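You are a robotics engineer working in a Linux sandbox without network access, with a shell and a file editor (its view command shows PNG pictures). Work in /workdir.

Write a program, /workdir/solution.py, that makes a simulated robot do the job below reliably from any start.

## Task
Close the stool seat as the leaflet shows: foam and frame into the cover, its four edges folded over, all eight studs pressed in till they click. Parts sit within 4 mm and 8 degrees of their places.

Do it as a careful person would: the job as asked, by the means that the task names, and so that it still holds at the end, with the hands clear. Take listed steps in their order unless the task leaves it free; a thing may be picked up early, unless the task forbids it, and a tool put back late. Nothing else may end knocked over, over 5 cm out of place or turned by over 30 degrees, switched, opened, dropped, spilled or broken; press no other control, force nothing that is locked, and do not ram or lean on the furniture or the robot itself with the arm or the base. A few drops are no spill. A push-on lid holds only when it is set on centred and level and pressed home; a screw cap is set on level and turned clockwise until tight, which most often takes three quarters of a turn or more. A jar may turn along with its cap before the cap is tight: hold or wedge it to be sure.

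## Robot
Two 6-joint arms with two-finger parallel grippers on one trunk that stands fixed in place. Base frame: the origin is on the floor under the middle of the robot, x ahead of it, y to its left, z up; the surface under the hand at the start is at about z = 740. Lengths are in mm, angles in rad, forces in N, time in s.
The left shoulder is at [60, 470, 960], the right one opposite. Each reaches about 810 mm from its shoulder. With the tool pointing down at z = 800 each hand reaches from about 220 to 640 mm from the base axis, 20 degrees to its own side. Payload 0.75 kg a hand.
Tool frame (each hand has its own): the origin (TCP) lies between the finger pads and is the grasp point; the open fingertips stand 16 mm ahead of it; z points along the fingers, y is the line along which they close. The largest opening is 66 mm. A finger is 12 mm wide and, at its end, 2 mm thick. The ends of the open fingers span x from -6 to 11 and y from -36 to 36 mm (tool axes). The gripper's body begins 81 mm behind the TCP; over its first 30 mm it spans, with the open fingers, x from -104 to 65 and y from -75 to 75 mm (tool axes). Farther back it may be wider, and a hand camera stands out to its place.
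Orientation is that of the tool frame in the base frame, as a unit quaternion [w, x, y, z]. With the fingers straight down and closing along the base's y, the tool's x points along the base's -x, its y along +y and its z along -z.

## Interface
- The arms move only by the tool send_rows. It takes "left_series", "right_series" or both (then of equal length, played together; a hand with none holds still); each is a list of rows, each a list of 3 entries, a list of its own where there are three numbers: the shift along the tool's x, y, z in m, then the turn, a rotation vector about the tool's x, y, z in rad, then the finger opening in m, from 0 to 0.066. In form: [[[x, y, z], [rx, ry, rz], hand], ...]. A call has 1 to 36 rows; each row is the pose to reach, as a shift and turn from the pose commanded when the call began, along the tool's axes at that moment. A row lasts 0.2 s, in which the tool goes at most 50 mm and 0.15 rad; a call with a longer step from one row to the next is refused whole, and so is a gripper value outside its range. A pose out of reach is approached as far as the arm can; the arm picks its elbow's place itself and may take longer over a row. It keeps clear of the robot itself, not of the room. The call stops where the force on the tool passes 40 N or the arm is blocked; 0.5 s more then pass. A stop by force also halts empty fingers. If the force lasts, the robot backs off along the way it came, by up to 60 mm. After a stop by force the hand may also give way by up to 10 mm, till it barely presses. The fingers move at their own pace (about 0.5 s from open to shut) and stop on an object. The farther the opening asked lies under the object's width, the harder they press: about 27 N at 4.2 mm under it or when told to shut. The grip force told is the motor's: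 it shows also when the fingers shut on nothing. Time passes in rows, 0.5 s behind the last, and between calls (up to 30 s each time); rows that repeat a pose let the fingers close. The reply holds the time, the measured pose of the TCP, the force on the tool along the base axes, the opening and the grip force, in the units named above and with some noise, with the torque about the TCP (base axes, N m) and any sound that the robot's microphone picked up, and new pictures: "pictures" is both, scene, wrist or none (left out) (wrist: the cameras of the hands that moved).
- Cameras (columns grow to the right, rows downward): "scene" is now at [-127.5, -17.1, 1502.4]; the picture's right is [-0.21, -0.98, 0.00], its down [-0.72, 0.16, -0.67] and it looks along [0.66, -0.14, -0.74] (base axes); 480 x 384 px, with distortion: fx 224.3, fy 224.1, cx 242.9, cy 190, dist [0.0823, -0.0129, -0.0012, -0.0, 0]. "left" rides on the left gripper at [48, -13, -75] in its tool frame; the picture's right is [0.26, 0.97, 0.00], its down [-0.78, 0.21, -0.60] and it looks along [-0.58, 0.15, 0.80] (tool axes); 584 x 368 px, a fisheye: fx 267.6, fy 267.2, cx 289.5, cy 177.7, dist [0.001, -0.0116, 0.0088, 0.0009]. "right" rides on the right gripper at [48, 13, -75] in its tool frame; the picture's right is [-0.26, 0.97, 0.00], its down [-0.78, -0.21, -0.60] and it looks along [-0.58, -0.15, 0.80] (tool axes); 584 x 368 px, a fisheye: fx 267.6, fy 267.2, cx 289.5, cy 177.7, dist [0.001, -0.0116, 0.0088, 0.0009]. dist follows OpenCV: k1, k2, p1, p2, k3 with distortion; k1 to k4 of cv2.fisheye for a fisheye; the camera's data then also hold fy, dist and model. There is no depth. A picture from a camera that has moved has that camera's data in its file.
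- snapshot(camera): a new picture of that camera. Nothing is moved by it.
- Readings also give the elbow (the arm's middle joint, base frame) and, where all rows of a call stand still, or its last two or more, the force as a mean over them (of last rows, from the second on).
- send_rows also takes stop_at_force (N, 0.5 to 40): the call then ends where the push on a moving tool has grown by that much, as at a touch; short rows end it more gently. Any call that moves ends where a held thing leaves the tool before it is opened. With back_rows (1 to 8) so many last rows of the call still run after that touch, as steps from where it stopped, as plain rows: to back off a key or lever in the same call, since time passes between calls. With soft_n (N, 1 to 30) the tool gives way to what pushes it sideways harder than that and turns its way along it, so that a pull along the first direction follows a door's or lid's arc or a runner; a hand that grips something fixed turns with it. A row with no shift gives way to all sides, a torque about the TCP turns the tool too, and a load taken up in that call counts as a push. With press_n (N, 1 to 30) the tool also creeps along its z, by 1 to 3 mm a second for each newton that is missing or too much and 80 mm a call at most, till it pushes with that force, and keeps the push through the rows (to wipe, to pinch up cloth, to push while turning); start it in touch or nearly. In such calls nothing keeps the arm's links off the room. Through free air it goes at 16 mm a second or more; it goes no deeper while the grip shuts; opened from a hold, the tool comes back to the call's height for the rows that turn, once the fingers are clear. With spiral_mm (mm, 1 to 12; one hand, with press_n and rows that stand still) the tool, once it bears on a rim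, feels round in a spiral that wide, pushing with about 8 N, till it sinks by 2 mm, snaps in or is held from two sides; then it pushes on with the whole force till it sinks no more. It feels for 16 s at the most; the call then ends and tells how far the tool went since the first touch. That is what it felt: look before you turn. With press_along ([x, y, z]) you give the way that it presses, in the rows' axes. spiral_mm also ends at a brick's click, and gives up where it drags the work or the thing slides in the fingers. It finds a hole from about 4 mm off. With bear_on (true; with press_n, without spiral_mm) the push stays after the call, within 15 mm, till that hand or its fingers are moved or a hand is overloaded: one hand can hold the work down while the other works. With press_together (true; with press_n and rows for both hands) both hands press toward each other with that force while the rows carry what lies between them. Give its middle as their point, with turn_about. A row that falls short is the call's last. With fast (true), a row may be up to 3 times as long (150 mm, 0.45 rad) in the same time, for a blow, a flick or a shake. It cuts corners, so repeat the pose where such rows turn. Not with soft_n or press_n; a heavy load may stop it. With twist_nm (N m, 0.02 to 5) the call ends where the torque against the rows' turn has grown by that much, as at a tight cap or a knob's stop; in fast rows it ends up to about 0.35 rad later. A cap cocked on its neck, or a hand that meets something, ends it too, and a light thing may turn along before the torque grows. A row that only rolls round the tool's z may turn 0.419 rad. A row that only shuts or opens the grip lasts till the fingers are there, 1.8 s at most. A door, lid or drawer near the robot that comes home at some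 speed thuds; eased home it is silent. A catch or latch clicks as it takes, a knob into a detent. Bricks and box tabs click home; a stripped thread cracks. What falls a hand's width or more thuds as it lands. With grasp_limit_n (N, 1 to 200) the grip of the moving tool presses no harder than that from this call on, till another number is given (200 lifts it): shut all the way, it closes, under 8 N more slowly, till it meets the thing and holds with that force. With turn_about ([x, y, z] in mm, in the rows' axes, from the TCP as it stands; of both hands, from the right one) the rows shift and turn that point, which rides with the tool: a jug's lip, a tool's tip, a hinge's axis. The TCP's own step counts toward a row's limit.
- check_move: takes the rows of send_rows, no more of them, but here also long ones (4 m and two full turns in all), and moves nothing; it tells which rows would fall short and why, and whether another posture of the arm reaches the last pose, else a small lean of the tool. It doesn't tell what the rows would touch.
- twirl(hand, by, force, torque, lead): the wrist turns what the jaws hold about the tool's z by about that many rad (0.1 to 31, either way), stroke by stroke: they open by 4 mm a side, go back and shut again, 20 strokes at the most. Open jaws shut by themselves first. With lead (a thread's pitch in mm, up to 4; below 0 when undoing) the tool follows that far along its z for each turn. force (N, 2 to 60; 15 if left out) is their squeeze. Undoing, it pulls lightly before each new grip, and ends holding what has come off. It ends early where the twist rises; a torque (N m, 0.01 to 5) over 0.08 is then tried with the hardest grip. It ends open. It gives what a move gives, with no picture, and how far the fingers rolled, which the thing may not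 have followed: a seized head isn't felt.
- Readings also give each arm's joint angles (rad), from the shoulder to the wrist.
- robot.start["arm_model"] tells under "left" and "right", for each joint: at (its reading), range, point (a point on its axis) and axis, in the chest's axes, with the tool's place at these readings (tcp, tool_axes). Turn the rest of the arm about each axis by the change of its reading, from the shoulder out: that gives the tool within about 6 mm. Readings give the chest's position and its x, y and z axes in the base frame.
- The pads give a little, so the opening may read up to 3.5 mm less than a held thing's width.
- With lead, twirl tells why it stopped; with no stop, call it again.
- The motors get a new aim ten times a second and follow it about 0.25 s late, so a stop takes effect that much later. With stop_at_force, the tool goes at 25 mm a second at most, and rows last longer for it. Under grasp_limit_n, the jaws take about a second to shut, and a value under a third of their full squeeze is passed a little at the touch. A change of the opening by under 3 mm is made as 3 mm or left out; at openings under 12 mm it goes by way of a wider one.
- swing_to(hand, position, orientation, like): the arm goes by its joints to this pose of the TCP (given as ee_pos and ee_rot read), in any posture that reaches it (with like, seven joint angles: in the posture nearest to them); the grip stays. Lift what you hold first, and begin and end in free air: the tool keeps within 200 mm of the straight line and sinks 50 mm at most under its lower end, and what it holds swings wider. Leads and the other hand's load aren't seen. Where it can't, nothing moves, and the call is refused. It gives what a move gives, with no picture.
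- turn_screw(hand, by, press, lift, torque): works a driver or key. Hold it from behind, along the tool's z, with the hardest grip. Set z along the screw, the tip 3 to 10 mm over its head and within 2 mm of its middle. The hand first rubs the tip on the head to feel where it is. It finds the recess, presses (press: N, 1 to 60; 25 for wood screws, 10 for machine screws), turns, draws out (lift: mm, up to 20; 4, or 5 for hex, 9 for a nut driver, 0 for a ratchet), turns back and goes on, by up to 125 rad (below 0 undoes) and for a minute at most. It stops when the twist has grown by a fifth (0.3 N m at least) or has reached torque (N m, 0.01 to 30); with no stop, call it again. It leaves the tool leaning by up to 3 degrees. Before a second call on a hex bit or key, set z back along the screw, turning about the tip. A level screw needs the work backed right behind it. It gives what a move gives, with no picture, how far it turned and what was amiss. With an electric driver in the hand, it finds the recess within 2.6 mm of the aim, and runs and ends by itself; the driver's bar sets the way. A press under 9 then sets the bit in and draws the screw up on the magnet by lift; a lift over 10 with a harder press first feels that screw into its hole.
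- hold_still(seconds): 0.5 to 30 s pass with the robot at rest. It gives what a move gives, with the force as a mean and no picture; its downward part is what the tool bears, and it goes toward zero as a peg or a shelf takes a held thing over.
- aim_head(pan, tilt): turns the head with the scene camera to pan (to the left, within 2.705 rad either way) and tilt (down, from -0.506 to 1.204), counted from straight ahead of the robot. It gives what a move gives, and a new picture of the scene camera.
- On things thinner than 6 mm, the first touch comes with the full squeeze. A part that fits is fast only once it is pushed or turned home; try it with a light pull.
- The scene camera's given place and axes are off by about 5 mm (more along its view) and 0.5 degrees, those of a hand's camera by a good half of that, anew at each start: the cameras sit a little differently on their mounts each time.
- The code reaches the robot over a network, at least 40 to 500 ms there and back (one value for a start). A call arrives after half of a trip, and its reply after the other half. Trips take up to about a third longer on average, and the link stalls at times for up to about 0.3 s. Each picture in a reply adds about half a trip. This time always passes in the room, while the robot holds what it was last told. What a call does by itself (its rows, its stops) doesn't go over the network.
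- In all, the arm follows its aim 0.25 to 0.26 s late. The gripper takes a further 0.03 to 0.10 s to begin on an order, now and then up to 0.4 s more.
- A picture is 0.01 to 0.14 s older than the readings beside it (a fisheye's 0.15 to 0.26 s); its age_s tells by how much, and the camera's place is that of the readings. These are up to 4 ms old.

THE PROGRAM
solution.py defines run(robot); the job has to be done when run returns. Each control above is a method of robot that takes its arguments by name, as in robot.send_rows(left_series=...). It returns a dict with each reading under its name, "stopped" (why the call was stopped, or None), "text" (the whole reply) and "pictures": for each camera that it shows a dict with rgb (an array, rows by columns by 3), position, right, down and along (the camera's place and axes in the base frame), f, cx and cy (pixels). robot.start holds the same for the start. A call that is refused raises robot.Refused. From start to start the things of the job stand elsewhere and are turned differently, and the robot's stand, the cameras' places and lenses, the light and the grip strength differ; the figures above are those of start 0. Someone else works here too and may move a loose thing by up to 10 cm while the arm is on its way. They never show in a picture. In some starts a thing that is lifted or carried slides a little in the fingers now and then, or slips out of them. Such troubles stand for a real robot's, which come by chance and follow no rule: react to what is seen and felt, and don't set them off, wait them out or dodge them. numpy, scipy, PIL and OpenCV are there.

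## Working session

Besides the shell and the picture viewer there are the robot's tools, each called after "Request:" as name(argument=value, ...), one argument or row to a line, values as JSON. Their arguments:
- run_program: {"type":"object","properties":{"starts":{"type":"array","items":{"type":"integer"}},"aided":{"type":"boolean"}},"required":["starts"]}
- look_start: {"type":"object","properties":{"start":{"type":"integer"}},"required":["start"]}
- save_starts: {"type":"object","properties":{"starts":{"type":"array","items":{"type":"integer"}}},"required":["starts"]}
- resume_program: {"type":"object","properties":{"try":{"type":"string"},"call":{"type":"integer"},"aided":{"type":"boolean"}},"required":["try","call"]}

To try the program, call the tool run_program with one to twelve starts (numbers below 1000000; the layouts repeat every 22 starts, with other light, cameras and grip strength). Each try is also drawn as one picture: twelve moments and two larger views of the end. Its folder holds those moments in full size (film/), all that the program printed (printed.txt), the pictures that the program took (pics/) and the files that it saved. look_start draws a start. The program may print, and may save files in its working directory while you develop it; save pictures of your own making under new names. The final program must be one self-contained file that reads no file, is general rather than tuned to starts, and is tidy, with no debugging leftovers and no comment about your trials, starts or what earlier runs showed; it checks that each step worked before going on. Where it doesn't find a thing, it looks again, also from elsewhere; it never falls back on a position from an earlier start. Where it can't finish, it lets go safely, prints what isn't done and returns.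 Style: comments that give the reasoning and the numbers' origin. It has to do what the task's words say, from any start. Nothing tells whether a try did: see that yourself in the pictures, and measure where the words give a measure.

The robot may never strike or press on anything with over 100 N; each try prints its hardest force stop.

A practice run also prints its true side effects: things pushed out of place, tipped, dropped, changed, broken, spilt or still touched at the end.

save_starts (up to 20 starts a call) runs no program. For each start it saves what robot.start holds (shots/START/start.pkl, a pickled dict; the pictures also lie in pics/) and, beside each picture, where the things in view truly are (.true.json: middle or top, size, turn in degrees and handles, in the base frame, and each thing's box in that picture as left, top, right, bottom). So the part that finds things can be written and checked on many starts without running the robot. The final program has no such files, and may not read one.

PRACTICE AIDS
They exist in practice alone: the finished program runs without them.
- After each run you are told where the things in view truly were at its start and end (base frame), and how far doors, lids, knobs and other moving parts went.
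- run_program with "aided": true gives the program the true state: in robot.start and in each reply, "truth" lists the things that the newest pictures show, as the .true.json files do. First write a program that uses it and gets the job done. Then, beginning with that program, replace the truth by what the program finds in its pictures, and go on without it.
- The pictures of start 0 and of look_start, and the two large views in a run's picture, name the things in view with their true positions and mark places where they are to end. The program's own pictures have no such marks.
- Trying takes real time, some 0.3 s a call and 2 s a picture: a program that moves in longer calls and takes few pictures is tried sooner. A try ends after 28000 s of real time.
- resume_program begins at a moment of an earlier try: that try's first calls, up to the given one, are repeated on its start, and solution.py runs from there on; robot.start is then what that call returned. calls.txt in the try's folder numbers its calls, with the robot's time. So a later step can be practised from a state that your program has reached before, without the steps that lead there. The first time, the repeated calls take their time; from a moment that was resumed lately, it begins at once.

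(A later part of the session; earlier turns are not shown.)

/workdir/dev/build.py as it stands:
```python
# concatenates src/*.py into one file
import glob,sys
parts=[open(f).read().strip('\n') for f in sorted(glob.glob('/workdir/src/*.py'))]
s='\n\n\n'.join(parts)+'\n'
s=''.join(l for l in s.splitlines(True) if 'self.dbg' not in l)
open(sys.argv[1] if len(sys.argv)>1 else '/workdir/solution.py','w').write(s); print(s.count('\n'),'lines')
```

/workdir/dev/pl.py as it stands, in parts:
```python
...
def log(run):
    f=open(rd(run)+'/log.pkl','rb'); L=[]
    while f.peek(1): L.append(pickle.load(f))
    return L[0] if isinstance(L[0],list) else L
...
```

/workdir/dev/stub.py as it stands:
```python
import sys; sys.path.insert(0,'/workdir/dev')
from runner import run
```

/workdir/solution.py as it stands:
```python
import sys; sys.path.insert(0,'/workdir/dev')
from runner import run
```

```bash
cd /workdir; cat src/80_setting.py
```

```text
# ---------------------------------------------------------------- the studs

STUD_GAP = 36                   # 8 mm to spare on either side of a head
LEANS = range(-35, 56, 5)       # beyond these, the gripper's body or its camera meets the table
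# Held at these leans a stud goes in with the camera seeing both its pin and the eyelet.
SETTING_LEANS = 15 * DEG, 58 * DEG
RAISED = 5.0                    # how much higher a stud stands while the frame is held up beside it
# Where the pin is tried (along the view, aside): its cone finds the hole from 1.8 mm off, and
# the picture tells distance worst. Glare makes the dark stud look smaller, so 1 mm too far off.
MISSES = ((1, 0), (-0.8, 0), (2.8, 0), (1, 1.8), (1, -1.8))


def setting_lean(held):
    """The lean at which the tool has the stud it holds upright."""
    return np.arctan2(-held.R[0, 2], -held.R[2, 2])


def settable(held):
    return abs(held.R[1, 2]) < 0.2 and SETTING_LEANS[0] - 0.01 < setting_lean(held) < SETTING_LEANS[1]


def stand_off(tool):
    """From where a hand looks at a stud before it goes for it."""
    return tool.back(40) + 25 * UP


def stud_grips(stud):
    """Costs and tool poses for taking a stud, cheapest first.

    It is taken by the sides of its head. One that lies awkwardly can also be taken
    askew, or end to end (28 mm), but only to be laid down again."""
    axis, grips = stud.R[:, 2], []
    lying = abs(axis[2]) < 0.9
    skews = [0, 15, -15, 30, -30] + [90, 78, -78] * bool(abs(axis[2]) < 0.2) if lying else range(0, 180, 10)
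    for skew, way, lean, up in itertools.product(skews, (0, np.pi), LEANS, (1.2, 3.5)):
        middle = stud.p - 7 * axis * (lying and abs(skew) > 45)
        tool = pinned(tool_axes(bearing(axis) * lying + way + skew * DEG, lean * DEG), PINCH, middle + up * UP)
        held = ~tool * stud
        if settable(held):
            cost = ((setting_lean(held) / DEG - 30) / 20) ** 2
        else:       # it has to be laid down and taken anew, so its head should come off the table
            cost = 8 + abs(lean - 25) / 60 + (min(abs(skew), 35) / 5 if lying
                                              else max(abs(setting_lean(held)) / DEG - 130, 0) / 4)
        grips.append((cost + up / 4, tool))
    return sorted(grips, key=lambda grip: grip[0])


class Studder(Upholsterer):
    """Sets the studs into their holes and presses them home."""

    # ------------------------------------------------------------ taking a stud

    def view_cost(self, arm, tool, stud, obstacles):
        """How badly the hand's camera would show a stud: partly hidden, or merging with another."""
        eye = tool(self.map.seat(arm.hand).p)
        points = stud.pose.p + 12 * np.c_[RING, np.zeros(12)]
        merging = any(off_ray(other.pose.p, eye, stud.pose.p) < 21 for other in self.studs if other is not stud)
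        return 8 * obstacles.hide(eye, points).mean() + 3 * merging

    def plan_stud(self, stud):
        """The best cost, arm and tool pose for taking a stud. Grips that have failed count as worse."""
        choice = np.inf, None, None
        for arm in self.arms.values():
            if np.linalg.norm(stud.pose.p - shoulder(arm.hand)) > 830:
                continue
            around, balls = self.obstacles(arm, (stud, self.other(arm))), hand_balls(arm.hand, STUD_GAP)
            for cost, tool in stud_grips(stud.pose):
                if cost >= choice[0]:
                    break
                cost += self.cost(arm, [tool, tool.back(25), stand_off(tool)], balls, around, 8, 0)
                if cost < choice[0]:
                    cost += self.view_cost(arm, stand_off(tool), stud, around)
                    cost += 2 * sum(max(1 - tool.apart(old, 40) / 45, 0) for old in self.tried)
                if cost < choice[0]:
                    choice = cost, arm, tool
        return choice

    def make_room(self, stud):
        """Draws the seat off a stud that lies too close to it for any grip."""
        cover = self.things["cover"]
        for y in (0, 60, -60, 130, -130, 200, -200):
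            self.things["cover"] = goal = level(PLATE + HINGE[1] + 30, y, 90 * DEG)
            arm = self.plan_stud(stud)[1]
            self.things["cover"] = cover
            if arm and np.linalg.norm(self.room_toward(goal.p)) > 15:
                return self.draw_cover(goal.p)

    def choose_stud(self):
        """The plain ones come first, which clears the way to the others; those that have failed last."""
        self.studs = [stud for stud in self.studs if stud.sure or self.failures(stud) < 2]
        if not self.studs:
            self.sweep(1, 14)
        if not self.studs:
            raise Trouble("no loose stud is to be seen")
        return min(self.studs, key=lambda s: (self.failures(s), not s.sure, self.plan_stud(s)[0] // 3, s.pose.p[0]))

    def see_stud(self, arm, stud, within):
        """Takes a stud's pose from a new picture. It may have been moved, or have been a shadow."""
        seen = [s for s in self.note_studs(arm.look(), 240) if s.sure]
        again = min(seen, key=lambda s: np.linalg.norm(s.pose.p - stud.pose.p), default=None)
        if again is None or np.linalg.norm(again.pose.p - stud.pose.p) > within:
            self.studs = [s for s in self.studs if s is not stud]
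            raise Trouble("a stud is not where it was")
        return again

    def study(self, stud):
        """Looks at a stud from near, from one side after another, until its pin has shown."""
        arm, sides = self.arms["left" if stud.pose.p[1] > 0 else "right"], []
        for _ in range(3):
            hiding, seat, options = self.obstacles(arm, (stud,)), self.map.seat(arm.hand), []
            for tool in self.views(arm, stud.pose.p, (150, 200), 500, (10, 50), 20):
                side = unit(tool(seat.p) - stud.pose.p)
                options.append((abs(side[2] - 0.7) + max([side @ s for s in sides], default=0)
                                + self.view_cost(arm, tool, stud, hiding) / 2, tool, side))
            tool, side = best(options, "no place to look at a stud from")
            sides.append(side)
            arm.grip(66)
            self.travel(arm, tool)
            stud = self.see_stud(arm, stud, 20)
            if stud.pin >= 8 or stud.pose.tilt > 170 * DEG and len(sides) > 1:
                break
        return stud

    def take_stud(self):
        stud = self.choose_stud()
        self.sought.append(stud.pose.p)
        known = stud.pin >= 8 or stud.sure and stud.pose.tilt < 30 * DEG
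        if not known or self.failures(stud) > 1 or self.plan_stud(stud)[0] == np.inf:
            stud = self.study(stud)
        for _ in range(2):
            if self.plan_stud(stud)[0] == np.inf:
                self.make_room(stud)
            arm, tool = best([self.plan_stud(stud)], "no grip takes a stud")
            self.tried.append(tool)
            self.make_way(arm, tool)
            arm.grip(STUD_GAP)
            self.travel(arm, stand_off(tool))
            before, stud = stud.pose, self.see_stud(arm, stud, 20)
            if stud.pose.R[:, 2] @ before.R[:, 2] > np.cos(12 * DEG):
                break
        # Seen from the hand that is to take it, its neighbours are known to a millimetre too.
        shift = stud.pose.p - before.p
        balls, around = hand_balls(arm.hand, STUD_GAP), self.obstacles(arm, (stud,))
        if self.cost(arm, [tool + shift], balls, around, 5, -1.5) == np.inf:
            raise Trouble("a stud is harder to get at than it seemed")
        arm.reach((tool + shift).back(25), 8, within=3)
        stud = self.see_stud(arm, stud, 6)
        tool += stud.pose.p - before.p
        arm.go(tool.back(8), pace=4)
        arm.settle(tool, 1, PINCH)
        if not 16 < arm.grip(0) < (21.5 if settable(~tool * stud.pose) else 30):
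            raise Trouble("the fingers missed a stud's head")
        self.studs.remove(stud)
        self.tried.pop()
        self.sought.pop()
        arm.carry("stud", stud.pose)
        arm.go(tool + 25 * UP, tool.back(30) + 60 * UP, pace=10)
        return arm

    def see_held(self, arm):
        """Finds the stud in the fingers, which let it turn and slide but not move across them.

        Against the dark base plate it hardly shows; then what was seen before holds.
        Gives the picture, with the stud masked, and whether it showed."""
        pic = arm.look(2)
        tool, lean, fits = arm.pose, setting_lean(arm.held), []
        for turn in 0, 15, -15, 30, -30:
            # The stud's own axes are laid so that its y is the line along which the fingers close.
            guess = Pose(rot_y(np.pi + lean + turn * DEG), arm.held.p * [1, 0, 1])
            fits.append(fit_stud(pic, tool * guess, [2, 1.5, 2], [2, 8, 0.01], 3))
            if fits[-1].share > 0.9 and fits[-1].count > 20:
                break
        fit = max(fits, key=lambda fit: fit.score)
        if fit.share > 0.78 and fit.score > 14:     # its distance scatters by 1 mm, so that is averaged unless it has slid
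            before = tool(arm.held.p)
            share = 0.5 * (off_ray(before, pic.camera.p, fit.pose.p) < 0.8)
            arm.held = ~tool * (fit.pose + share * (before - fit.pose.p))
        arm.mask(pic, 4)
        for shape in STUD_HEAD, STUD_PIN:
            uv = np.round(pic.project((tool * arm.held)(shape))).astype(np.int32)
            cv2.fillConvexPoly(pic.free, cv2.convexHull(uv), 0)
            cv2.polylines(pic.free, [cv2.convexHull(uv)], True, 0, 5)
        return pic, fit.score > 10

    def lay_down(self, arm):
        """Lays a stud on free table, with its head towards the arm, from where it can be taken well."""
        options = []
        around = [self.obstacles(arm, (self.other(arm), *skip)) for skip in ((), ("table",))]
        balls, lean_held = hand_balls(arm.hand, STUD_GAP), setting_lean(arm.held) / DEG
        # The lean that leaves it most nearly on its side.
        lean = min(LEANS, key=lambda lean: abs(abs(wrap(lean_held - lean, 360)) - 85) + abs(lean) / 10)
        for place in grid(range(320, 521, 40), -SIDE[arm.hand] * np.arange(220, 390, 40), [TABLE + 12.5]):
            room = around[1].gaps(np.r_[place, 0][None])[0]
            for azimuth in np.arange(12) * 30 * DEG if room > 40 else ():
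                tool = pinned(tool_axes(azimuth, lean * DEG), arm.held.p, place)
                axis = (tool * arm.held).R[:, 2]
                again = pinned(tool_axes(bearing(axis), LEANS[0] * DEG), PINCH, place - UP)
                options.append((self.cost(arm, [tool, tool + 70 * UP, again, stand_off(again)], balls, around[0], 8, 0)
                                + 40 / room, tool))
        tool, = best(options, "no place to lay a stud down")
        self.travel(arm, tool + 50 * UP)
        arm.reach(tool + 12 * UP, 8)
        arm.go(tool, pace=3, free=False)
        stud = Stud(arm.pose * arm.held, False)
        self.studs.append(stud)
        arm.grip(STUD_GAP)
        arm.go(tool.back(25) + 10 * UP, tool.back(50) + 40 * UP, pace=8)
        return stud

    # ------------------------------------------------------------ setting it

    def plan_setting(self, arm):
        """A free hole, and the tool's azimuth there.

        First come those on the arm's own side, and of them those by the base plate, which leaves
        least choice. A hole that has given trouble is left for later, and then tried from another side."""
        obstacles, balls, options = self.obstacles(arm, (self.other(arm),)), hand_balls(arm.hand, STUD_GAP), []
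        for k, turn in itertools.product(set(range(8)) - self.filled, range(-90, 91, 10)):
            place = self.eyelet(k).p - self.depth(arm) * UP
            azimuth = bearing(place - shoulder(arm.hand)) + turn * DEG
            tool = pinned(self.upright(arm, azimuth), arm.held(PIN_TIP), place)
            options.append((self.cost(arm, [tool, tool + 60 * UP], balls, obstacles, 8, -1)
                            + abs(turn) / 100 + place[1] * SIDE[arm.hand] / 30 + place[0] / 60
                            + self.settings[k] * self.random.uniform(2, 4), k, azimuth))
        return best(options, "no free hole is within the %s arm's reach" % arm.hand)

    def depth(self, arm):
        """How far the pin can go in before the fingertips or the head come down on the cover."""
        fingers = moved_balls(hand_balls(arm.hand, STUD_GAP)[:20], ~arm.held)
        return min((fingers[:, 2] - fingers[:, 3]).min() - PIN_TIP[2] - 0.5, 13.5)

    def upright(self, arm, azimuth):
        """The tool's axes with which the stud it holds is upright."""
        R = tool_axes(azimuth, setting_lean(arm.held))
        return rot(np.cross(R @ arm.held.R[:, 2], UP)) @ R

    def see_eyelet(self, arm, k):
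        """Where the pin has to go: the frame's hole, as far as the eyelet over it allows."""
        pic, _ = self.see_held(arm)
        fit = self.fit_eyelet(pic, k)
        if not fit:
            self.note_studs(pic, 200)       # one may be in it, or lie on it
            if self.settings[k] > 1:
                self.park(arm)
                self.smooth(self.other(arm), next(j for j in range(4) if k in EDGE_HOLES[j]))
            raise Trouble("an eyelet does not show")
        offset = self.things["cover"].R @ ((self.frame_seat(HOLES[k]) - HOLES[k]) * [1, 1, 0])
        return fit.pose.p + offset * min(1, 2 / (np.linalg.norm(offset) + 1e-9))

    def lower(self, arm, hole):
        """Creeps the pin's tip down a line through a hole. Tells whether it went in.

        A pin that meets the frame, 4 mm under the eyelet, pushes that into the foam, at about
        1.2 N a millimetre. That shows by steps that come out short, and by the force's rise;
        friction alone accounts for up to 4 mm and 3 N."""
        tip, short, forces = arm.held(PIN_TIP), 0.0, []
        self.dbg = []
        for height in np.r_[6, 4, 2.5, 1, -0.5, -2, np.linspace(-3.5, -self.depth(arm), 6)]:
            now = arm.pose(tip)
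            place = np.r_[now[:2] + 0.8 * (hole - now)[:2], np.clip(hole[2] + height, now[2] - 3, now[2] - 0.5)]
            arm.creep(tip, place)
            short += (arm.pose(tip) - place)[2] * (height < -4)
            forces.append(arm.force[2])
            self.dbg.append(np.r_[arm.pose(tip) - hole, short, arm.force[2]])
            if short + 0.7 * (forces[-1] - np.median(forces[:7])) > 7:
                return False
        return np.linalg.norm((arm.pose(tip) - hole)[:2]) < 3

    def set_stud(self):
        if len(self.filled) == len(HOLES):      # the one that was missed has shown up in its hole
            return
        arm = self.holder("stud") or self.take_stud()
        arm.trials += 1
        if abs(arm.held.R[1, 2]) < 0.2 and not self.see_held(arm)[1] and settable(arm.held) and arm.trials < 4:
            raise Trouble("the stud does not show in the fingers")
        if not settable(arm.held) or arm.trials > 3:
            return self.study(self.lay_down(arm))
        try:
            k, azimuth = self.plan_setting(arm)
        except Trouble:
            self.draw_cover(NEAR)
            k, azimuth = self.plan_setting(arm)
        self.settings[k] += 1

        def over(height):
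            """The tool's pose with the pin's tip that high over the eyelet."""
            return pinned(self.upright(arm, azimuth), arm.held(PIN_TIP), eyelet + height * UP)

        eyelet = self.eyelet(k).p
        self.make_way(arm, over(35))
        # From no flatter than this, the bright seat is behind the stud.
        steep = pinned(tool_axes(azimuth, min(setting_lean(arm.held), 32 * DEG)), arm.held(PIN_TIP), eyelet + 35 * UP)
        self.travel(arm, steep if within_range(inverse(arm.hand, steep)) else over(35))
        eyelet = self.see_eyelet(arm, k)
        arm.go(over(30))
        for miss in MISSES:
            arm.go(over(14), pace=6)
            arm.reach(over(8), 4, within=2.5, point=arm.held(PIN_TIP))
            eyelet = self.see_eyelet(arm, k)
            if self.lower(arm, eyelet + rot_z(azimuth) @ [*miss, 0]):
                break
            arm.go(arm.pose + 18 * UP, pace=4, free=False)
        else:
            raise Trouble("a stud does not go into its hole")
        arm.grip(STUD_GAP)
        self.filled.add(k)
        arm.go(arm.pose.back(12) + 4 * UP, arm.pose.back(25) + 20 * UP, pace=6, free=False)
        self.see_seated(arm, k)

    def see_seated(self, arm, k, raised=0.0):
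        """Checks that hole k has its stud, and gives that one's pose. If not, it is to be looked for there."""
        pic = arm.look()
        fit = self.fit_seated(pic, k, raised, 11)       # a press can have shifted the seat
        if not fit:
            self.filled.discard(k)
            self.note_studs(pic)
            missing = Stud(self.socket(k), False)
            if k not in self.filled and not missing.among(self.studs):
                self.studs.append(missing)
            raise Trouble("a stud is not in its hole")
        return fit.pose

    # ------------------------------------------------------------ pressing

    def plan_press(self, k):
        """The arm that presses stud k with its axes, and how the other one holds the frame meanwhile.

        The foam gives under a press before the stud does. Held beside the stud, the
        frame stays up; once the long rails are fast, the cover holds it."""
        cover, top = self.things["cover"], self.socket(k)(7 * UP)
        presser = self.arms["left" if top[1] > cover.p[1] else "right"]
        holder, sx, sy = self.other(presser), *np.sign(HOLES[k][:2])
        obstacles, balls = self.obstacles(presser, ("studs", holder)), hand_balls(presser.hand, 0)
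        if k < 4:
            ways = [tool_axes(cover.yaw + (sx > 0) * np.pi + turn * DEG, lean * DEG)
                    for lean in (35, 42, 49) for turn in (0, 15, -15, 30, -30)]
        else:
            ways = [tool_axes(bearing(top - shoulder(presser.hand)), lean * DEG) for lean in range(0, 41, 10)]
        R, = best([(self.cost(presser, [pinned(R, TIP, top + z * UP) for z in (-3, 35)], balls, obstacles, 5, 0)
                    + 0.2 * i, R) for i, R in enumerate(ways)], "a stud is out of reach")
        if k >= 4:
            return presser, R, None
        obstacles, balls = self.obstacles(holder, ("cover", "studs", presser)), hand_balls(holder.hand, 66)
        hooks = [pinned(tool_axes((sx < 0) * np.pi, lean * DEG) @ rot_z(np.pi), TIP, [55 * sx, 99 * sy, 55])
                 for lean in (30, 36, 42)]
        hook, = best([(self.cost(holder, [cover * hook + z * UP for z in (-5, 45)], balls, obstacles, 5) + 0.5 * i, hook)
                      for i, hook in enumerate(hooks)], "the frame's rail is out of reach")
        return presser, R, hook

    def clamp(self, arm, hook, k):
        """Shuts the fingers on the frame's rail beside stud k, from the window and from outside.

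        The edge cannot bend below level, so the frame is raised a little against it."""
        arm.grip(66)
        self.travel(arm, self.things["cover"] * hook + 45 * UP)
        self.things["cover"] += (self.see_seated(arm, k).p - self.socket(k).p) * [1, 1, 0]
        tool = self.things["cover"] * hook
        arm.reach(tool + 22 * UP, 6, within=2)
        arm.go(tool, pace=4)
        if not 46 < arm.grip(0) < 58:
            raise Trouble("the fingers missed the frame's rail")
        arm.settle(arm.pose + 3.5 * UP)

    def snaps(self):
        return sum(arm.snaps for arm in self.arms.values())

    def press_stud(self, k):
        """Presses stud k until it is heard to snap, or harder than that takes."""
        presser, R, hook = self.plan_press(k)
        holder = self.other(presser)
        if hook:
            self.park(presser)
            self.clamp(holder, hook, k)
        else:
            self.make_way(presser, self.socket(k))
        presser.grip(0)
        self.travel(presser, pinned(R, TIP, self.socket(k)(42 * UP)))
        stud = self.see_seated(presser, k, RAISED if hook else 0)
        self.things["cover"] += (stud.p - self.socket(k).p) * [1, 1, 0]
        tool, before = pinned(R, TIP, stud(7 * UP)), self.snaps()
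        presser.go(tool + 20 * UP, tool + 9 * UP, pace=6)
        presser.settle(tool + 5 * UP)
        presser.go(tool + -3 * UP, pace=4, free=False)
        for _ in range(8):      # they snap at 14 to 19 N
            if self.snaps() > before or presser.force[2] > 24:
                break
            presser.push(-4 * UP)
        if self.snaps() > before:
            self.clicked.add(k)
        presser.go(tool + 22 * UP, tool.back(30) + 40 * UP, pace=8, free=False)
        if hook:
            self.park(presser)
            holder.grip(66)
            holder.go(holder.pose + 45 * UP, pace=8, free=False)
```

```bash
cd /workdir; cat src/90_job.py; cat dev/runner.py dev/pl.py dev/ms.py dev/tr.sh dev/ed.py
```

```text
# ---------------------------------------------------------------- the job

class Job(Studder):
    def attempt(self, what, step, *arguments, tries=4):
        """Does a step; after a trouble it gets clear, looks round and tries again."""
        for left in reversed(range(tries)):
            try:
                return step(*arguments)
            except (Trouble, self.robot.Refused) as trouble:
                print("%s: %s" % (what, trouble))
                if not left:
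                    raise Trouble(what) from trouble
                self.recover()

    def get_clear(self):
        """Lets go of all but a load, and takes both hands up and aside."""
        for arm in sorted(self.arms.values(), key=lambda arm: arm.width):
            for step in (self.draw_back, self.park):
                try:
                    step(arm)
                except (Trouble, self.robot.Refused) as trouble:
                    print("getting clear: %s" % trouble)

    def draw_back(self, arm):
        if not arm.holds and arm.gap == 0 and arm.width > 8:
            arm.grip(min(arm.width + 16, 66))
        if arm.pose.p[2] < TABLE + 130:
            arm.go(arm.pose + 60 * UP, pace=8, free=False)
        arm.resync()

    def put_back(self, arm):
        """Sets a load down on free table; a part as near as may be to where it was taken."""
        if arm.holds == "stud":
            self.lay_down(arm)
        elif arm.holds:
            name, obstacles, options = arm.holds, self.obstacles(arm, ("table",)), []
            for x, y, k in grid(range(340, 501, 40), range(-480, 481, 40), range(4)):
                place = level(x, y, self.things[name].yaw + k * 90 * DEG)
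                tool = place * ~arm.held
                options.append((self.cost(arm, [tool, tool + 100 * UP], arm.balls(), obstacles)
                                + place.apart(self.things[name], 100) / 20, tool))
            tool, = best(options, "no place to put the %s down" % name)
            self.travel(arm, tool + 100 * UP)
            arm.go(tool + 15 * UP)
            arm.go(tool, pace=4, free=False)
            self.things[name] = self.pose(name)
            arm.grip(GRIP_GAPS[name])
            arm.go(tool.back(60), pace=8, free=False)

    def give_up(self):
        self.get_clear()
        for arm in self.arms.values():
            try:
                self.put_back(arm)
            except (Trouble, self.robot.Refused) as trouble:
                print("setting the %s down: %s" % (arm.holds, trouble))
        self.get_clear()

    def recover(self):
        self.get_clear()
        try:
            self.locate(*(name for name in PARTS if name in self.things and name not in self.handled))
        except Trouble as trouble:
            print("looking round: %s" % trouble)

    def set_studs(self):
        while len(self.filled) < len(HOLES):
            self.attempt("setting a stud", self.set_stud, tries=12)
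        self.studs = []

    def press_studs(self):
        """Those that have not snapped are pressed again; after a pop, all in turn."""
        presses = [0] * len(HOLES)
        while self.snaps() < len(HOLES) or 0 in presses:
            k = min(range(len(HOLES)), key=lambda k: presses[k] + 1.5 * (k in self.clicked))
            if presses[k] > 3:
                raise Trouble("pressing all studs home")
            presses[k] += 1
            self.attempt("pressing a stud", self.press_home, k)

    def press_home(self, k):
        self.set_studs()        # one may have been found missing
        self.draw_cover(NEAR)
        self.press_stud(k)

    def run(self):
        self.attempt("looking round", self.survey)
        for name in "foam", "frame":
            self.attempt("putting the %s in" % name, self.put_in, name, tries=6)
        for k in 1, 3, 0, 2:        # the long edges first, as on the leaflet
            self.attempt("folding an edge", self.fold, k)
        self.set_studs()
        self.press_studs()
        self.park()


def run(robot):
    job = Job(robot)
    try:
        job.run()
    except Trouble as trouble:
        job.give_up()
        print("Not done: %s, and all after it." % trouble)
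# dev wrapper: logs all calls, keeps checkpoints; experiments live in /workdir/dev/exp.py
import sys,os,time,traceback,types,functools; sys.path.insert(0,'/workdir/dev')
import lib
from lib import *
TR=[]   # trace lines
class Rec:
    def __init__(s,robot): s.r=robot; s.start=robot.start; s.Refused=robot.Refused; s.log=open('log.pkl','wb'); s.pics=0; s.n=0; s.stack=[]; s.truth={}; s.studs=[]; s.cell=None; s.note(robot.start)
    def note(s,r):
        T=[t for t in (r.get('truth') or []) if isinstance(t,dict) and 'name' in t]
        for t in T: s.truth[t['name']]=t
        if T: s.studs=[t for t in T if t['name']=='seat stud']
    def __getattr__(s,name):
        f=getattr(s.r,name)
        def call(**k):
            r=f(**k); s.n+=1; s.note(r)
            pickle.dump(dict(n=s.n,call=name,args=k,reply=r,tag='/'.join(s.stack),aims={h:a.aim.copy() for h,a in s.cell.arms.items()} if s.cell else None),s.log); s.pics+=len(r.get('pictures') or {})
            if r.get('heard') or r.get('stopped'): trace(s,'!! heard',r.get('heard'),'stopped',r.get('stopped'),'/'.join(s.stack))
            return r
        return call
def trace(r,*a):
    TR.append('%4d '%r.n+'  '*len(r.stack)+' '.join(('%.2f'%x if isinstance(x,(float,np.floating)) else str(x)) for x in a))
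def checkpoint(cell,name):
    r=cell.robot; cell.robot=None
    for a in cell.arms.values(): a.robot=None
    pickle.dump((cell,r.n),open(f'ck_{name}.pkl','wb')); cell.robot=r
    for a in cell.arms.values(): a.robot=r
    trace(r,'checkpoint',name)
def restore(path,robot):
    cell,n=pickle.load(open(path,'rb')); cell.robot=robot
    if robot is not None: robot.n=n; robot.cell=cell
    for a in cell.arms.values(): a.robot=robot; a.trials=getattr(a,'trials',0)
    if not hasattr(cell,"handled"): cell.handled=set()
    for k in "sought","tried":
        if not hasattr(cell,k): setattr(cell,k,[])
    return cell
def P(p): return '(%.1f %.1f %.1f y%.1f t%.1f)'%(*p.p,p.yaw/DEG,p.tilt/DEG)
LONG={'cover':'sewn seat cover','foam':'cored foam cushion','frame':'webbed stool frame'}
def T(r,name):
    t=r.truth.get(LONG.get(name,name)); return '' if not t else 'T(%g %g %g y%g t%g)'%(*t['centre'],t['yaw'],t['tilt'])
def TS(r,p,d=40): return ' '.join('T(%g %g %g t%g)'%(*t['centre'],t['tilt']) for t in r.studs if np.linalg.norm(np.array(t['centre'][:2])-p[:2])<d)
def F(f): return 'None' if not f else 'n%d/%d s%.2f %s'%(f.count,len(f.seen),f.share,P(f.pose))
def short(x):
    if isinstance(x,Arm): return x.hand
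    if isinstance(x,Pose): return P(x)
    if isinstance(x,Stud): return 'stud'+P(x.pose)+' sure=%s pin=%d'%(x.sure,x.pin)
    if isinstance(x,(str,int,float,np.integer)): return str(x)
    if isinstance(x,np.ndarray) and x.size<4: return str(x)
    if isinstance(x,Picture): return 'pic:'+x.name
    if isinstance(x,(tuple,list)) and len(x)<4: return '['+', '.join(short(y) for y in x)+']'
    return '.'
def hook(cls,name,after=None,enter=True,ck=None):
    f=getattr(cls,name)
    @functools.wraps(f)
    def g(self,*a,**k):
        r=self.robot
        if not isinstance(r,Rec): return f(self,*a,**k)
        if ck: checkpoint(self,'%04d'%r.n)
        if enter: trace(r,name,*map(short,a))
        r.stack.append(name)
        try: out=f(self,*a,**k)
        except Trouble as e:
            r.stack.pop(); trace(r,'TROUBLE in',name,e) if not getattr(e,'told',0) else 0; e.told=1; raise
        except BaseException: r.stack.pop(); raise
        r.stack.pop()
        if after and after(self,r,out,*a): trace(r,name,'->',after(self,r,out,*a))
        return out
    setattr(cls,name,g)
def hooks():
    for n in 'put_in fold set_stud press_stud survey'.split(): hook(Job,n,ck=True)
    for n in 'smooth draw_cover make_room clamp take_part watch sweep calibrate seek study take_stud lay_down recover'.split(): hook(Job,n)
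    hook(Job,'locate',lambda c,r,o,*a:' '.join(n+P(c.things[n])+T(r,n) for n in a),False)
    hook(Job,'sight',lambda c,r,o,pic,n,*a:n+' '+F(o)+T(r,n)+'',False)
    hook(Job,'fit',lambda c,r,o,pic,n,*a:n+' held '+pic.name+' '+F(o)+str(o.x[6:] if o else '') if c.holder(n) else None,False)
    hook(Job,'see_load',lambda c,r,o,arm,*a:F(o)+T(r,arm.holds)+' rel'+P(~c.things['cover']*c.pose(arm.holds))+' F%s'%arm.force,False)
    hook(Job,'see_room',lambda c,r,o,*a:'wall %.0f '%c.wall+' '.join(n+P(p) for n,p in c.things.items() if 'block' in n or 'leaf' in n),False)
    hook(Job,'note_studs',lambda c,r,o,*a:'%d known; '%len(c.studs)+' '.join('%s(%.0f %.0f %.0f t%.0f p%d)'%('' if s.sure else '?',*s.pose.p,s.pose.tilt/DEG,s.pin) for s in o),False)
    hook(Job,'see_stud',lambda c,r,o,*a:short(o)+TS(r,o.pose.p,18),False)
    hook(Job,'see_held',lambda c,r,o,arm:'held%s lean %.1f %s world%s tip%s'%(arm.held.p,setting_lean(arm.held)/DEG,o[1],P(arm.pose*arm.held),(arm.pose*arm.held)(PIN_TIP))+TS(r,arm.pose.p,25),False)
    hook(Job,'see_eyelet',lambda c,r,o,*a:str(o),False)
    hook(Job,'see_seated',lambda c,r,o,*a:P(o)+TS(r,o.p,18),False)
    hook(Job,'inspect',lambda c,r,o,*a:str(c.folded)+' seat'+P(c.frame_seat)+T(r,'frame')+T(r,'foam')+str([(n[:5],t['now']) for n,t in r.truth.items() if 'edge' in n]),False)
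    hook(Job,'lower',lambda c,r,o,arm,h:str(o)+' '+' '.join('%.1f@%.1f/%.1f'%(np.hypot(*d[:2]),d[2],d[3]) for d in c.dbg)+' Fz'+str(np.array(c.dbg)[:,4].round().astype(int)),False)
    hook(Job,'plan_setting',lambda c,r,o,*a:short(o),False)
    hook(Arm,'grip',lambda a,r,o,g:'%s %s %.1f at %s F%s'%(a.hand,g,o,a.pose(TIP),a.force),False)
    hook(Arm,'push',lambda a,r,o,g:'%s at %s F%s'%(a.hand,a.pose(TIP),a.force),False)
def run(robot):
    r=Rec(robot); ns=dict(globals()); t=time.time(); hooks()
    try:
        exec(compile(open('/workdir/dev/exp.py').read(),'exp.py','exec'),ns); ns['experiment'](r)
    except Trouble as e: print("GAVE UP",e)
    except Exception: traceback.print_exc(limit=-4,file=sys.stdout)
    r.log.close(); open('trace.txt','w').write('\n'.join(TR)+'\n')
    print('calls',r.n,'pics',r.pics,'real %.0f s'%(time.time()-t),'cpu %.0f'%time.process_time())
import sys; sys.path.insert(0,'/workdir/dev')
from runner import *
def rd(run): return sorted(glob.glob(f'/workdir/runs/{run}*'),key=len)[0]
def log(run):
    f=open(rd(run)+'/log.pkl','rb'); L=[]
    while f.peek(1): L.append(pickle.load(f))
    return L[0] if isinstance(L[0],list) else L
def ck(run,n):
    fs=[f for f in sorted(glob.glob(rd(run)+'/ck_[0-9]*.pkl')) if int(f[-8:-4])<=n]
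    return restore(fs[-1],None)
def pics(L,c):
    if isinstance(L,str): L=log(L)
    out={}
    for e in L:
        for h,d in (e['reply'].get('pictures') or {}).items():
            p=Picture(h,d)
            if h!='scene':
                if h+'_finger_gap' not in e['reply']: continue
                p.q=read_joints(e['reply'],h); p.gap=e['reply'][h+'_finger_gap']
            p.n=e['n']; p.truth=e['reply'].get('truth'); p.tag=e.get('tag'); p.reply=e['reply']
            if c is not None:
                c.map.correct(p)
                if h!='scene': c.arms[h].mask(p,4)
            out[p.n]=p
    return out
def at(c,L,n):
    "sets the arms' readings to those of call n"
    for a in c.arms.values():
        R=[e['reply'] for e in L if e['n']<=n and a.hand+'_ee_pos' in e['reply']]
        if R: a.take(R[-1])
def sheet(run,ns,out='/workdir/view/a.png',cols=3,k=1):
    ps=pics(run,None); ims=[]
    for n in ns:
        im=zoom(ps[n].rgb,k); cv2.putText(im,str(n),(3,14),0,.5,(255,255,0)); ims.append(im)
    save(out,tile(ims,cols))
def draw(pic,fit,k=2):
    im=zoom(pic.rgb,k); uv=pic.pixels(fit.points)
    dots(im,uv[fit.good],k,(0,255,0)); dots(im,uv[fit.seen&~fit.good],k,(255,0,0)); return im
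if __name__=='__main__':
    sheet(sys.argv[1],[int(n) for n in sys.argv[4:]],cols=int(sys.argv[2]),k=float(sys.argv[3]))
# multi-run sheet: ms.py cols zoom RUN:n,n,n ...
from pl import *
ims=[]
for a in sys.argv[3:]:
    run,ns=a.split(':'); ps=pics(run,None)
    for n in ns.split(','):
        im=zoom(ps[int(n)].rgb,float(sys.argv[2])); cv2.putText(im,run[-3:]+' '+n,(3,14),0,.5,(255,255,0)); ims.append(im)
save('/workdir/view/a.png',tile(ims,int(sys.argv[1])))
#!/bin/bash
# short view of a trace: tr.sh RUN FROM TO [width]
cat $(ls -d /workdir/runs/$1* | head -1)/trace.txt | awk -v a=${2:-0} -v b=${3:-9999} '$1>=a && $1<=b' | grep -v "checkpoint\|sight -> block\|fit ->\|grip -> .* 66 \|grip -> .* 36 \|known; $" | cut -c1-${4:-170}
def ed(f,*pairs):
    import glob
    p=glob.glob('/workdir/src/%s*'%f)[0]; s=open(p).read()
    for a,b in zip(pairs[::2],pairs[1::2]):
        assert s.count(a)==1,(f,s.count(a),a[:80]); s=s.replace(a,b)
    open(p,'w').write(s)
def edf(f,name,new):
    "replaces a whole def"
    import glob,re
    p=glob.glob('/workdir/src/%s*'%f)[0]; L=open(p).read().split('\n')
    i=[k for k,l in enumerate(L) if re.match(r'\s*def %s\('%name,l)]; assert len(i)==1,(name,i); i=i[0]
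    ind=len(L[i])-len(L[i].lstrip()); j=i+1
    while j<len(L) and (not L[j].strip() or len(L[j])-len(L[j].lstrip())>ind): j+=1
    while not L[j-1].strip(): j-=1
    if not new.strip(): 
        while j<len(L) and not L[j].strip() and j<len(L)-2: j+=1
        L[i:j]=[]
    else: L[i:j]=new.strip('\n').split('\n')
    open(p,'w').write('\n'.join(L))
```

```bash
cd /workdir; python3 - <<'E'
p='src/10_geometry.py'; s=open(p).read()
doc='''"""Closes a stool seat: foam and frame into the cover, four edges over, eight studs in.

The arms are soft and their readings are off by degrees, so the program first
calibrates each arm and camera against the parts on the table, and then fits the
parts' outlines to a hand camera's picture before every grip and every placing.
A step is checked by sight, by the fingers' gap or by a stud's snap. One that has
not worked raises Trouble, and is tried again after a new look round.

Lengths are in mm, angles in rad and forces in N; poses are in the base frame.
"""
'''
if not s.startswith('"""'): open(p,'w').write(doc+s)
E
python3 dev/build.py; python3 -c "import solution"; grep -n "dbg" solution.py
```

```text
2341 lines
```

Request:
run_program(
  starts=[100,101],
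)

```text
start 100: the program ran to its end; ended at 1329 s after 670 calls; force stops 0; side effects: none; picture: runs/062_start100/film.png
truly, at the start (base frame, mm): sewn seat cover middle [420.0, -39.0, 764.0], turned 101.0 degrees; cored foam cushion middle [379.0, 298.0, 760.0], turned 100.0 degrees; webbed stool frame middle [384.0, -383.0, 750.0], turned 6.0 degrees; seat stud middle [730.0, 227.0, 754.0], turned 10.0 degrees; seat stud middle [659.0, -471.0, 754.0], turned 36.0 degrees; seat stud middle [713.0, -421.0, 754.0], turned 82.0 degrees; seat stud middle [774.0, -322.0, 754.0], turned 87.0 degrees; seat stud middle [646.0, -411.0, 754.0], turned -98.0 degrees; notched rail middle [468.0, 735.0, 764.0], turned -90.0 degrees; long cleat middle [403.0, 822.0, 746.0], turned -90.0 degrees; left cover edge middle [451.0, -196.0, 790.0], turned to 132.1 degrees (shut 0.0, open 140.0); back cover edge middle [278.0, -66.0, 790.0], turned to 132.1 degrees (shut 0.0, open 140.0); front cover edge middle [563.0, -11.0, 790.0], turned to 132.1 degrees (shut 0.0, open 140.0); stud block middle [596.0, -410.0, 752.0], turned -90.0 degrees; right cover edge middle [390.0, 119.0, 790.0], turned to 132.1 degrees (shut 0.0, open 140.0)
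truly, at the end (base frame, mm): sewn seat cover middle [375.0, -7.0, 764.0], turned 92.0 degrees; cored foam cushion middle [377.0, -8.0, 764.0], turned -88.0 degrees; webbed stool frame middle [376.0, -6.0, 794.0], turned -88.0 degrees; seat stud middle [476.0, 67.0, 806.0], turned -45.0 degrees; seat stud middle [272.0, 60.0, 806.0], turned 122.0 degrees; seat stud middle [314.0, 109.0, 806.0], turned -25.0 degrees; seat stud middle [430.0, 112.0, 806.0], turned 98.0 degrees; seat stud middle [276.0, -80.0, 806.0], turned 108.0 degrees; seat stud middle [438.0, -122.0, 806.0], turned -165.0 degrees; seat stud middle [480.0, -73.0, 806.0], turned 75.0 degrees; seat stud middle [322.0, -125.0, 806.0], turned 35.0 degrees; stud block middle [596.0, -410.0, 752.0], turned -90.0 degrees; left cover edge middle [379.0, -135.0, 803.0], turned to -0.0 degrees (shut 0.0, open 140.0); right cover edge middle [371.0, 121.0, 803.0], turned to -0.0 degrees (shut 0.0, open 140.0); notched rail middle [468.0, 735.0, 764.0], turned -90.0 degrees; stud block middle [595.0, 250.0, 752.0], turned -90.0 degrees
truly, parts that move: left cover edge turns from 0 (shut) to 140 (open) degrees: 132.1 at the start, -0 to 132.7 on the way, -0 at the end; back cover edge turns from 0 (shut) to 140 (open) degrees: 132.1 at the start, -0 to 132.4 on the way, -0 at the end; front cover edge turns from 0 (shut) to 140 (open) degrees: 132.1 at the start, -0 to 132.5 on the way, -0 at the end; right cover edge turns from 0 (shut) to 140 (open) degrees: 132.1 at the start, -0 to 132.6 on the way, -0 at the end

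start 101: the program ran to its end; ended at 1284 s after 632 calls; force stops 0; side effects: none; picture: runs/062_start101/film.png
truly, at the start (base frame, mm): sewn seat cover middle [364.0, 16.0, 764.0], turned -90.0 degrees; cored foam cushion middle [350.0, 349.0, 760.0], turned 5.0 degrees; webbed stool frame middle [365.0, -323.0, 750.0], turned -2.0 degrees; seat stud middle [676.0, 377.0, 754.0], turned -17.0 degrees; seat stud middle [557.0, 160.0, 754.0], turned 128.0 degrees; seat stud middle [682.0, 250.0, 754.0], turned -131.0 degrees; seat stud middle [629.0, -308.0, 754.0], turned 122.0 degrees; seat stud middle [670.0, -375.0, 754.0], turned -61.0 degrees; seat stud middle [444.0, -503.0, 754.0], turned -151.0 degrees; seat stud middle [555.0, -214.0, 754.0], turned -75.0 degrees; right cover edge middle [363.0, -144.0, 790.0], turned to 132.0 degrees (shut 0.0, open 140.0); left cover edge middle [365.0, 177.0, 790.0], turned to 132.0 degrees (shut 0.0, open 140.0); front cover edge middle [219.0, 17.0, 790.0], turned to 132.0 degrees (shut 0.0, open 140.0); back cover edge middle [510.0, 15.0, 790.0], turned to 132.0 degrees (shut 0.0, open 140.0); stud block middle [546.0, -360.0, 752.0], turned -90.0 degrees; stud block middle [546.0, 300.0, 752.0], turned -90.0 degrees
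truly, at the end (base frame, mm): sewn seat cover middle [372.0, -5.0, 764.0], turned -91.0 degrees; cored foam cushion middle [373.0, -6.0, 764.0], turned -91.0 degrees; webbed stool frame middle [372.0, -5.0, 794.0], turned -91.0 degrees; seat stud middle [475.0, 63.0, 806.0], turned 33.0 degrees; seat stud middle [271.0, 66.0, 806.0], turned -163.0 degrees; seat stud middle [316.0, 112.0, 806.0], turned -157.0 degrees; seat stud middle [432.0, 111.0, 806.0], turned -124.0 degrees; seat stud middle [269.0, -74.0, 806.0], turned 87.0 degrees; seat stud middle [473.0, -77.0, 806.0], turned 6.0 degrees; seat stud middle [313.0, -122.0, 806.0], turned -66.0 degrees; seat stud middle [429.0, -123.0, 806.0], turned -61.0 degrees; stud block middle [546.0, -360.0, 752.0], turned -90.0 degrees; stud block middle [546.0, 300.0, 752.0], turned -90.0 degrees; right cover edge middle [370.0, -133.0, 803.0], turned to -0.0 degrees (shut 0.0, open 140.0); left cover edge middle [374.0, 122.0, 803.0], turned to -0.0 degrees (shut 0.0, open 140.0); notched rail middle [418.0, 785.0, 764.0], turned -90.0 degrees
truly, parts that move: right cover edge turns from 0 (shut) to 140 (open) degrees: 132 at the start, -0 to 132.7 on the way, -0 at the end; left cover edge turns from 0 (shut) to 140 (open) degrees: 132 at the start, -0 to 132.6 on the way, -0 at the end; front cover edge turns from 0 (shut) to 140 (open) degrees: 132 at the start, -0 to 132.3 on the way, -0 at the end; back cover edge turns from 0 (shut) to 140 (open) degrees: 132 at the start, -0 to 132.5 on the way, -0 at the end
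```

View /workdir/runs/062_start100/film.png

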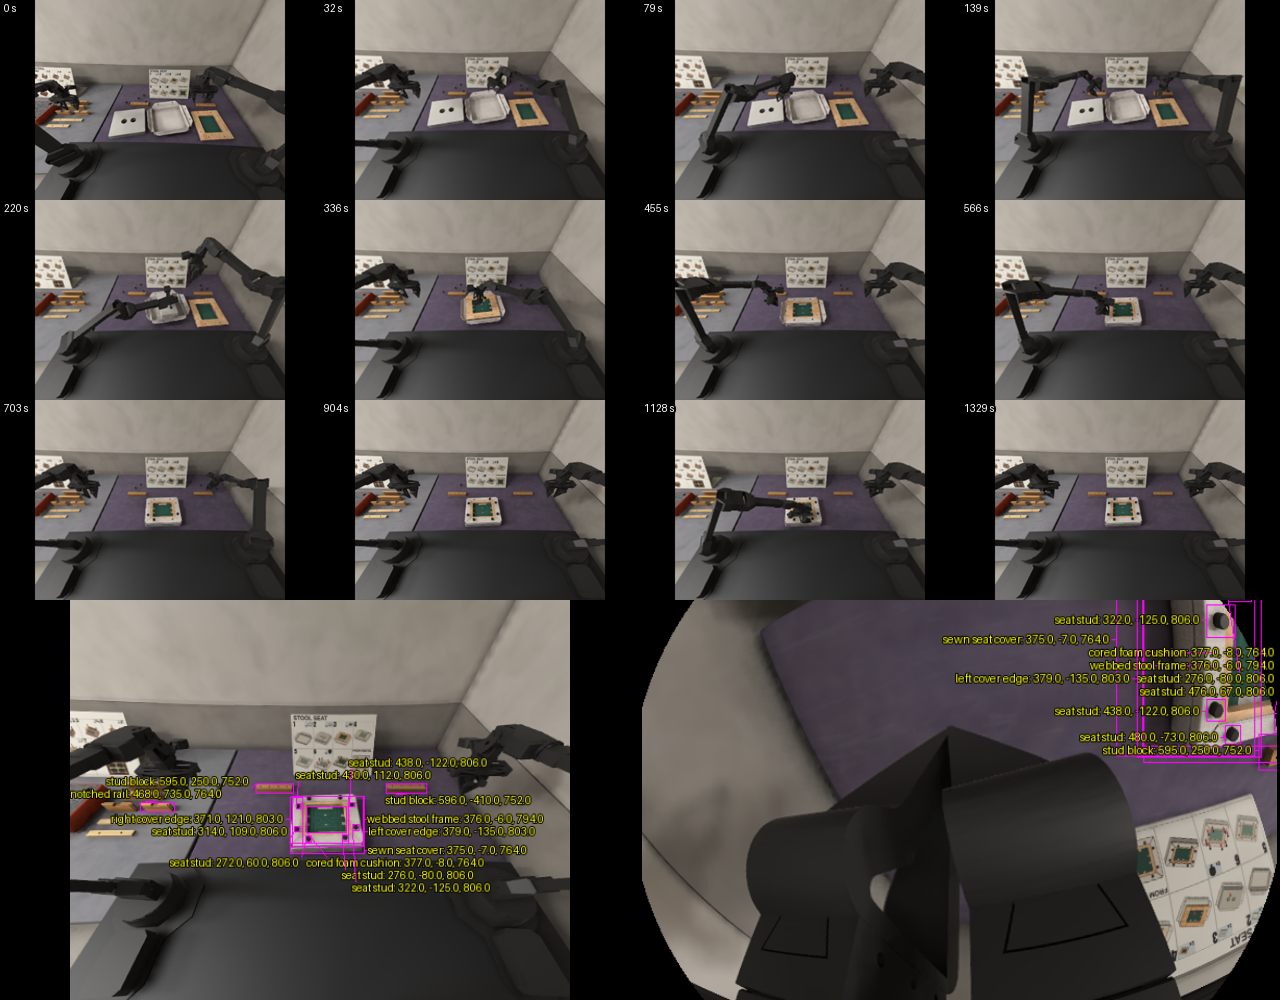

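```bash
cd /workdir; cp solution.py dev/solution_062.py; cat runs/062_start100/printed.txt runs/062_start101/printed.txt; ls runs/062_start100; tail -3 runs/062_start100/calls.txt; grep -c snap runs/062_start10*/calls.txt
```

```text
calls.txt
film
film.png
pics
printed.txt
solution.py
668 1322.4 s send_rows
669 1325.4 s send_rows
670 1329.0 s send_rows
runs/062_start100/calls.txt:11
runs/062_start101/calls.txt:12
```

```bash
cd /workdir; cp dev/stub.py solution.py; for s in 23 32; do echo == $s; grep -n "heard\|TROUBLE\|press_stud" runs/061_start$s/trace.txt | cut -c1-150 | tail -32; done
```

```text
== 23
93: 163   !! heard thud stopped None fold
107: 191   !! heard thud stopped None fold
118: 205   !! heard thud stopped None fold
129: 220   !! heard thud stopped None fold
139: 228     TROUBLE in see_stud a stud is not where it was
184: 301   TROUBLE in take_stud a stud is harder to get at than it seemed
212: 342     TROUBLE in see_stud a stud is not where it was
350: 565 press_stud 0
358: 587     !! heard snap stopped None press_stud/push
363: 591 press_stud 1
371: 619     !! heard snap stopped None press_stud/push
376: 623 press_stud 2
390: 654 press_stud 3
398: 685     !! heard snap stopped None press_stud/push
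403: 689 press_stud 4
406: 692   TROUBLE in see_seated a stud is not in its hole
416: 699       TROUBLE in see_stud a stud is not where it was
423: 703 press_stud 4
426: 710     !! heard pop, snap stopped None press_stud/push
432: 713 press_stud 5
435: 720     !! heard snap stopped None press_stud/push
439: 721 press_stud 6
442: 728   !! heard snap stopped None press_stud
445: 729 press_stud 7
448: 735   !! heard snap stopped None press_stud
451: 736 press_stud 2
460: 763     !! heard snap stopped None press_stud/push
465: 767 press_stud 4
475: 780 press_stud 4
483: 789 press_stud 0
491: 810     !! heard snap stopped None press_stud/push
== 32
88: 152   !! heard thud stopped None fold
102: 175   !! heard thud stopped None fold
113: 188   !! heard thud stopped None fold
124: 201   !! heard thud stopped None fold
305: 477 press_stud 0
313: 502     !! heard snap stopped None press_stud/push
318: 506 press_stud 1
326: 528     !! heard snap stopped None press_stud/push
331: 532 press_stud 2
346: 564 press_stud 3
350: 576       !! heard thud stopped None press_stud/clamp/grip
355: 599     !! heard snap stopped None press_stud/push
360: 603 press_stud 4
363: 612     !! heard pop, snap stopped None press_stud/push
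370: 616 press_stud 5
373: 624     !! heard snap stopped None press_stud/push
377: 625 press_stud 6
381: 638     !! heard snap stopped None press_stud/push
385: 639 press_stud 7
388: 648     !! heard snap stopped None press_stud/push
392: 649 press_stud 2
400: 678     !! heard snap stopped None press_stud/push
405: 682 press_stud 4
417: 709 press_stud 4
425: 723 press_stud 0
433: 752     !! heard snap stopped None press_stud/push
```

```bash
cd /workdir; for s in 39 41 18; do echo == $s; grep "TROUBLE\|lay_down\|make_room\|smooth" runs/061_start$s/trace.txt | cut -c1-150; done; python3 - <<'E'
import sys; sys.path.insert(0,'dev')
from pl import *
L=log('061_start39'); last={}
for e in L:
    for t in e['reply'].get('truth') or []:
        if isinstance(t,dict) and t.get('name')=='stud block':
            k=t['centre'][1]>0; v=(tuple(t['centre']),t['yaw'])
            if last.get(k)!=v: print(e['n'],e['tag'],v); last[k]=v
E
```

```text
== 39
 395     TROUBLE in see_stud a stud is not where it was
 452   lay_down left
 519   lay_down left
 578   lay_down left
== 41
 232     make_room stud(563.2 5.1 758.4 y-177.6 t2.3) sure=True pin=9
 395 TROUBLE in set_stud the stud does not show in the fingers
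 430     TROUBLE in see_stud a stud is not where it was
 458   lay_down left
== 18
 302   TROUBLE in see_seated a stud is not in its hole
 458     smooth left 2
 466   TROUBLE in see_eyelet an eyelet does not show
1 survey ((596.0, -410.0, 752.0), -90.0)
4 survey ((596.0, 240.0, 752.0), -96.0)
446 set_stud/take_stud ((595.0, 240.0, 752.0), -96.0)
```

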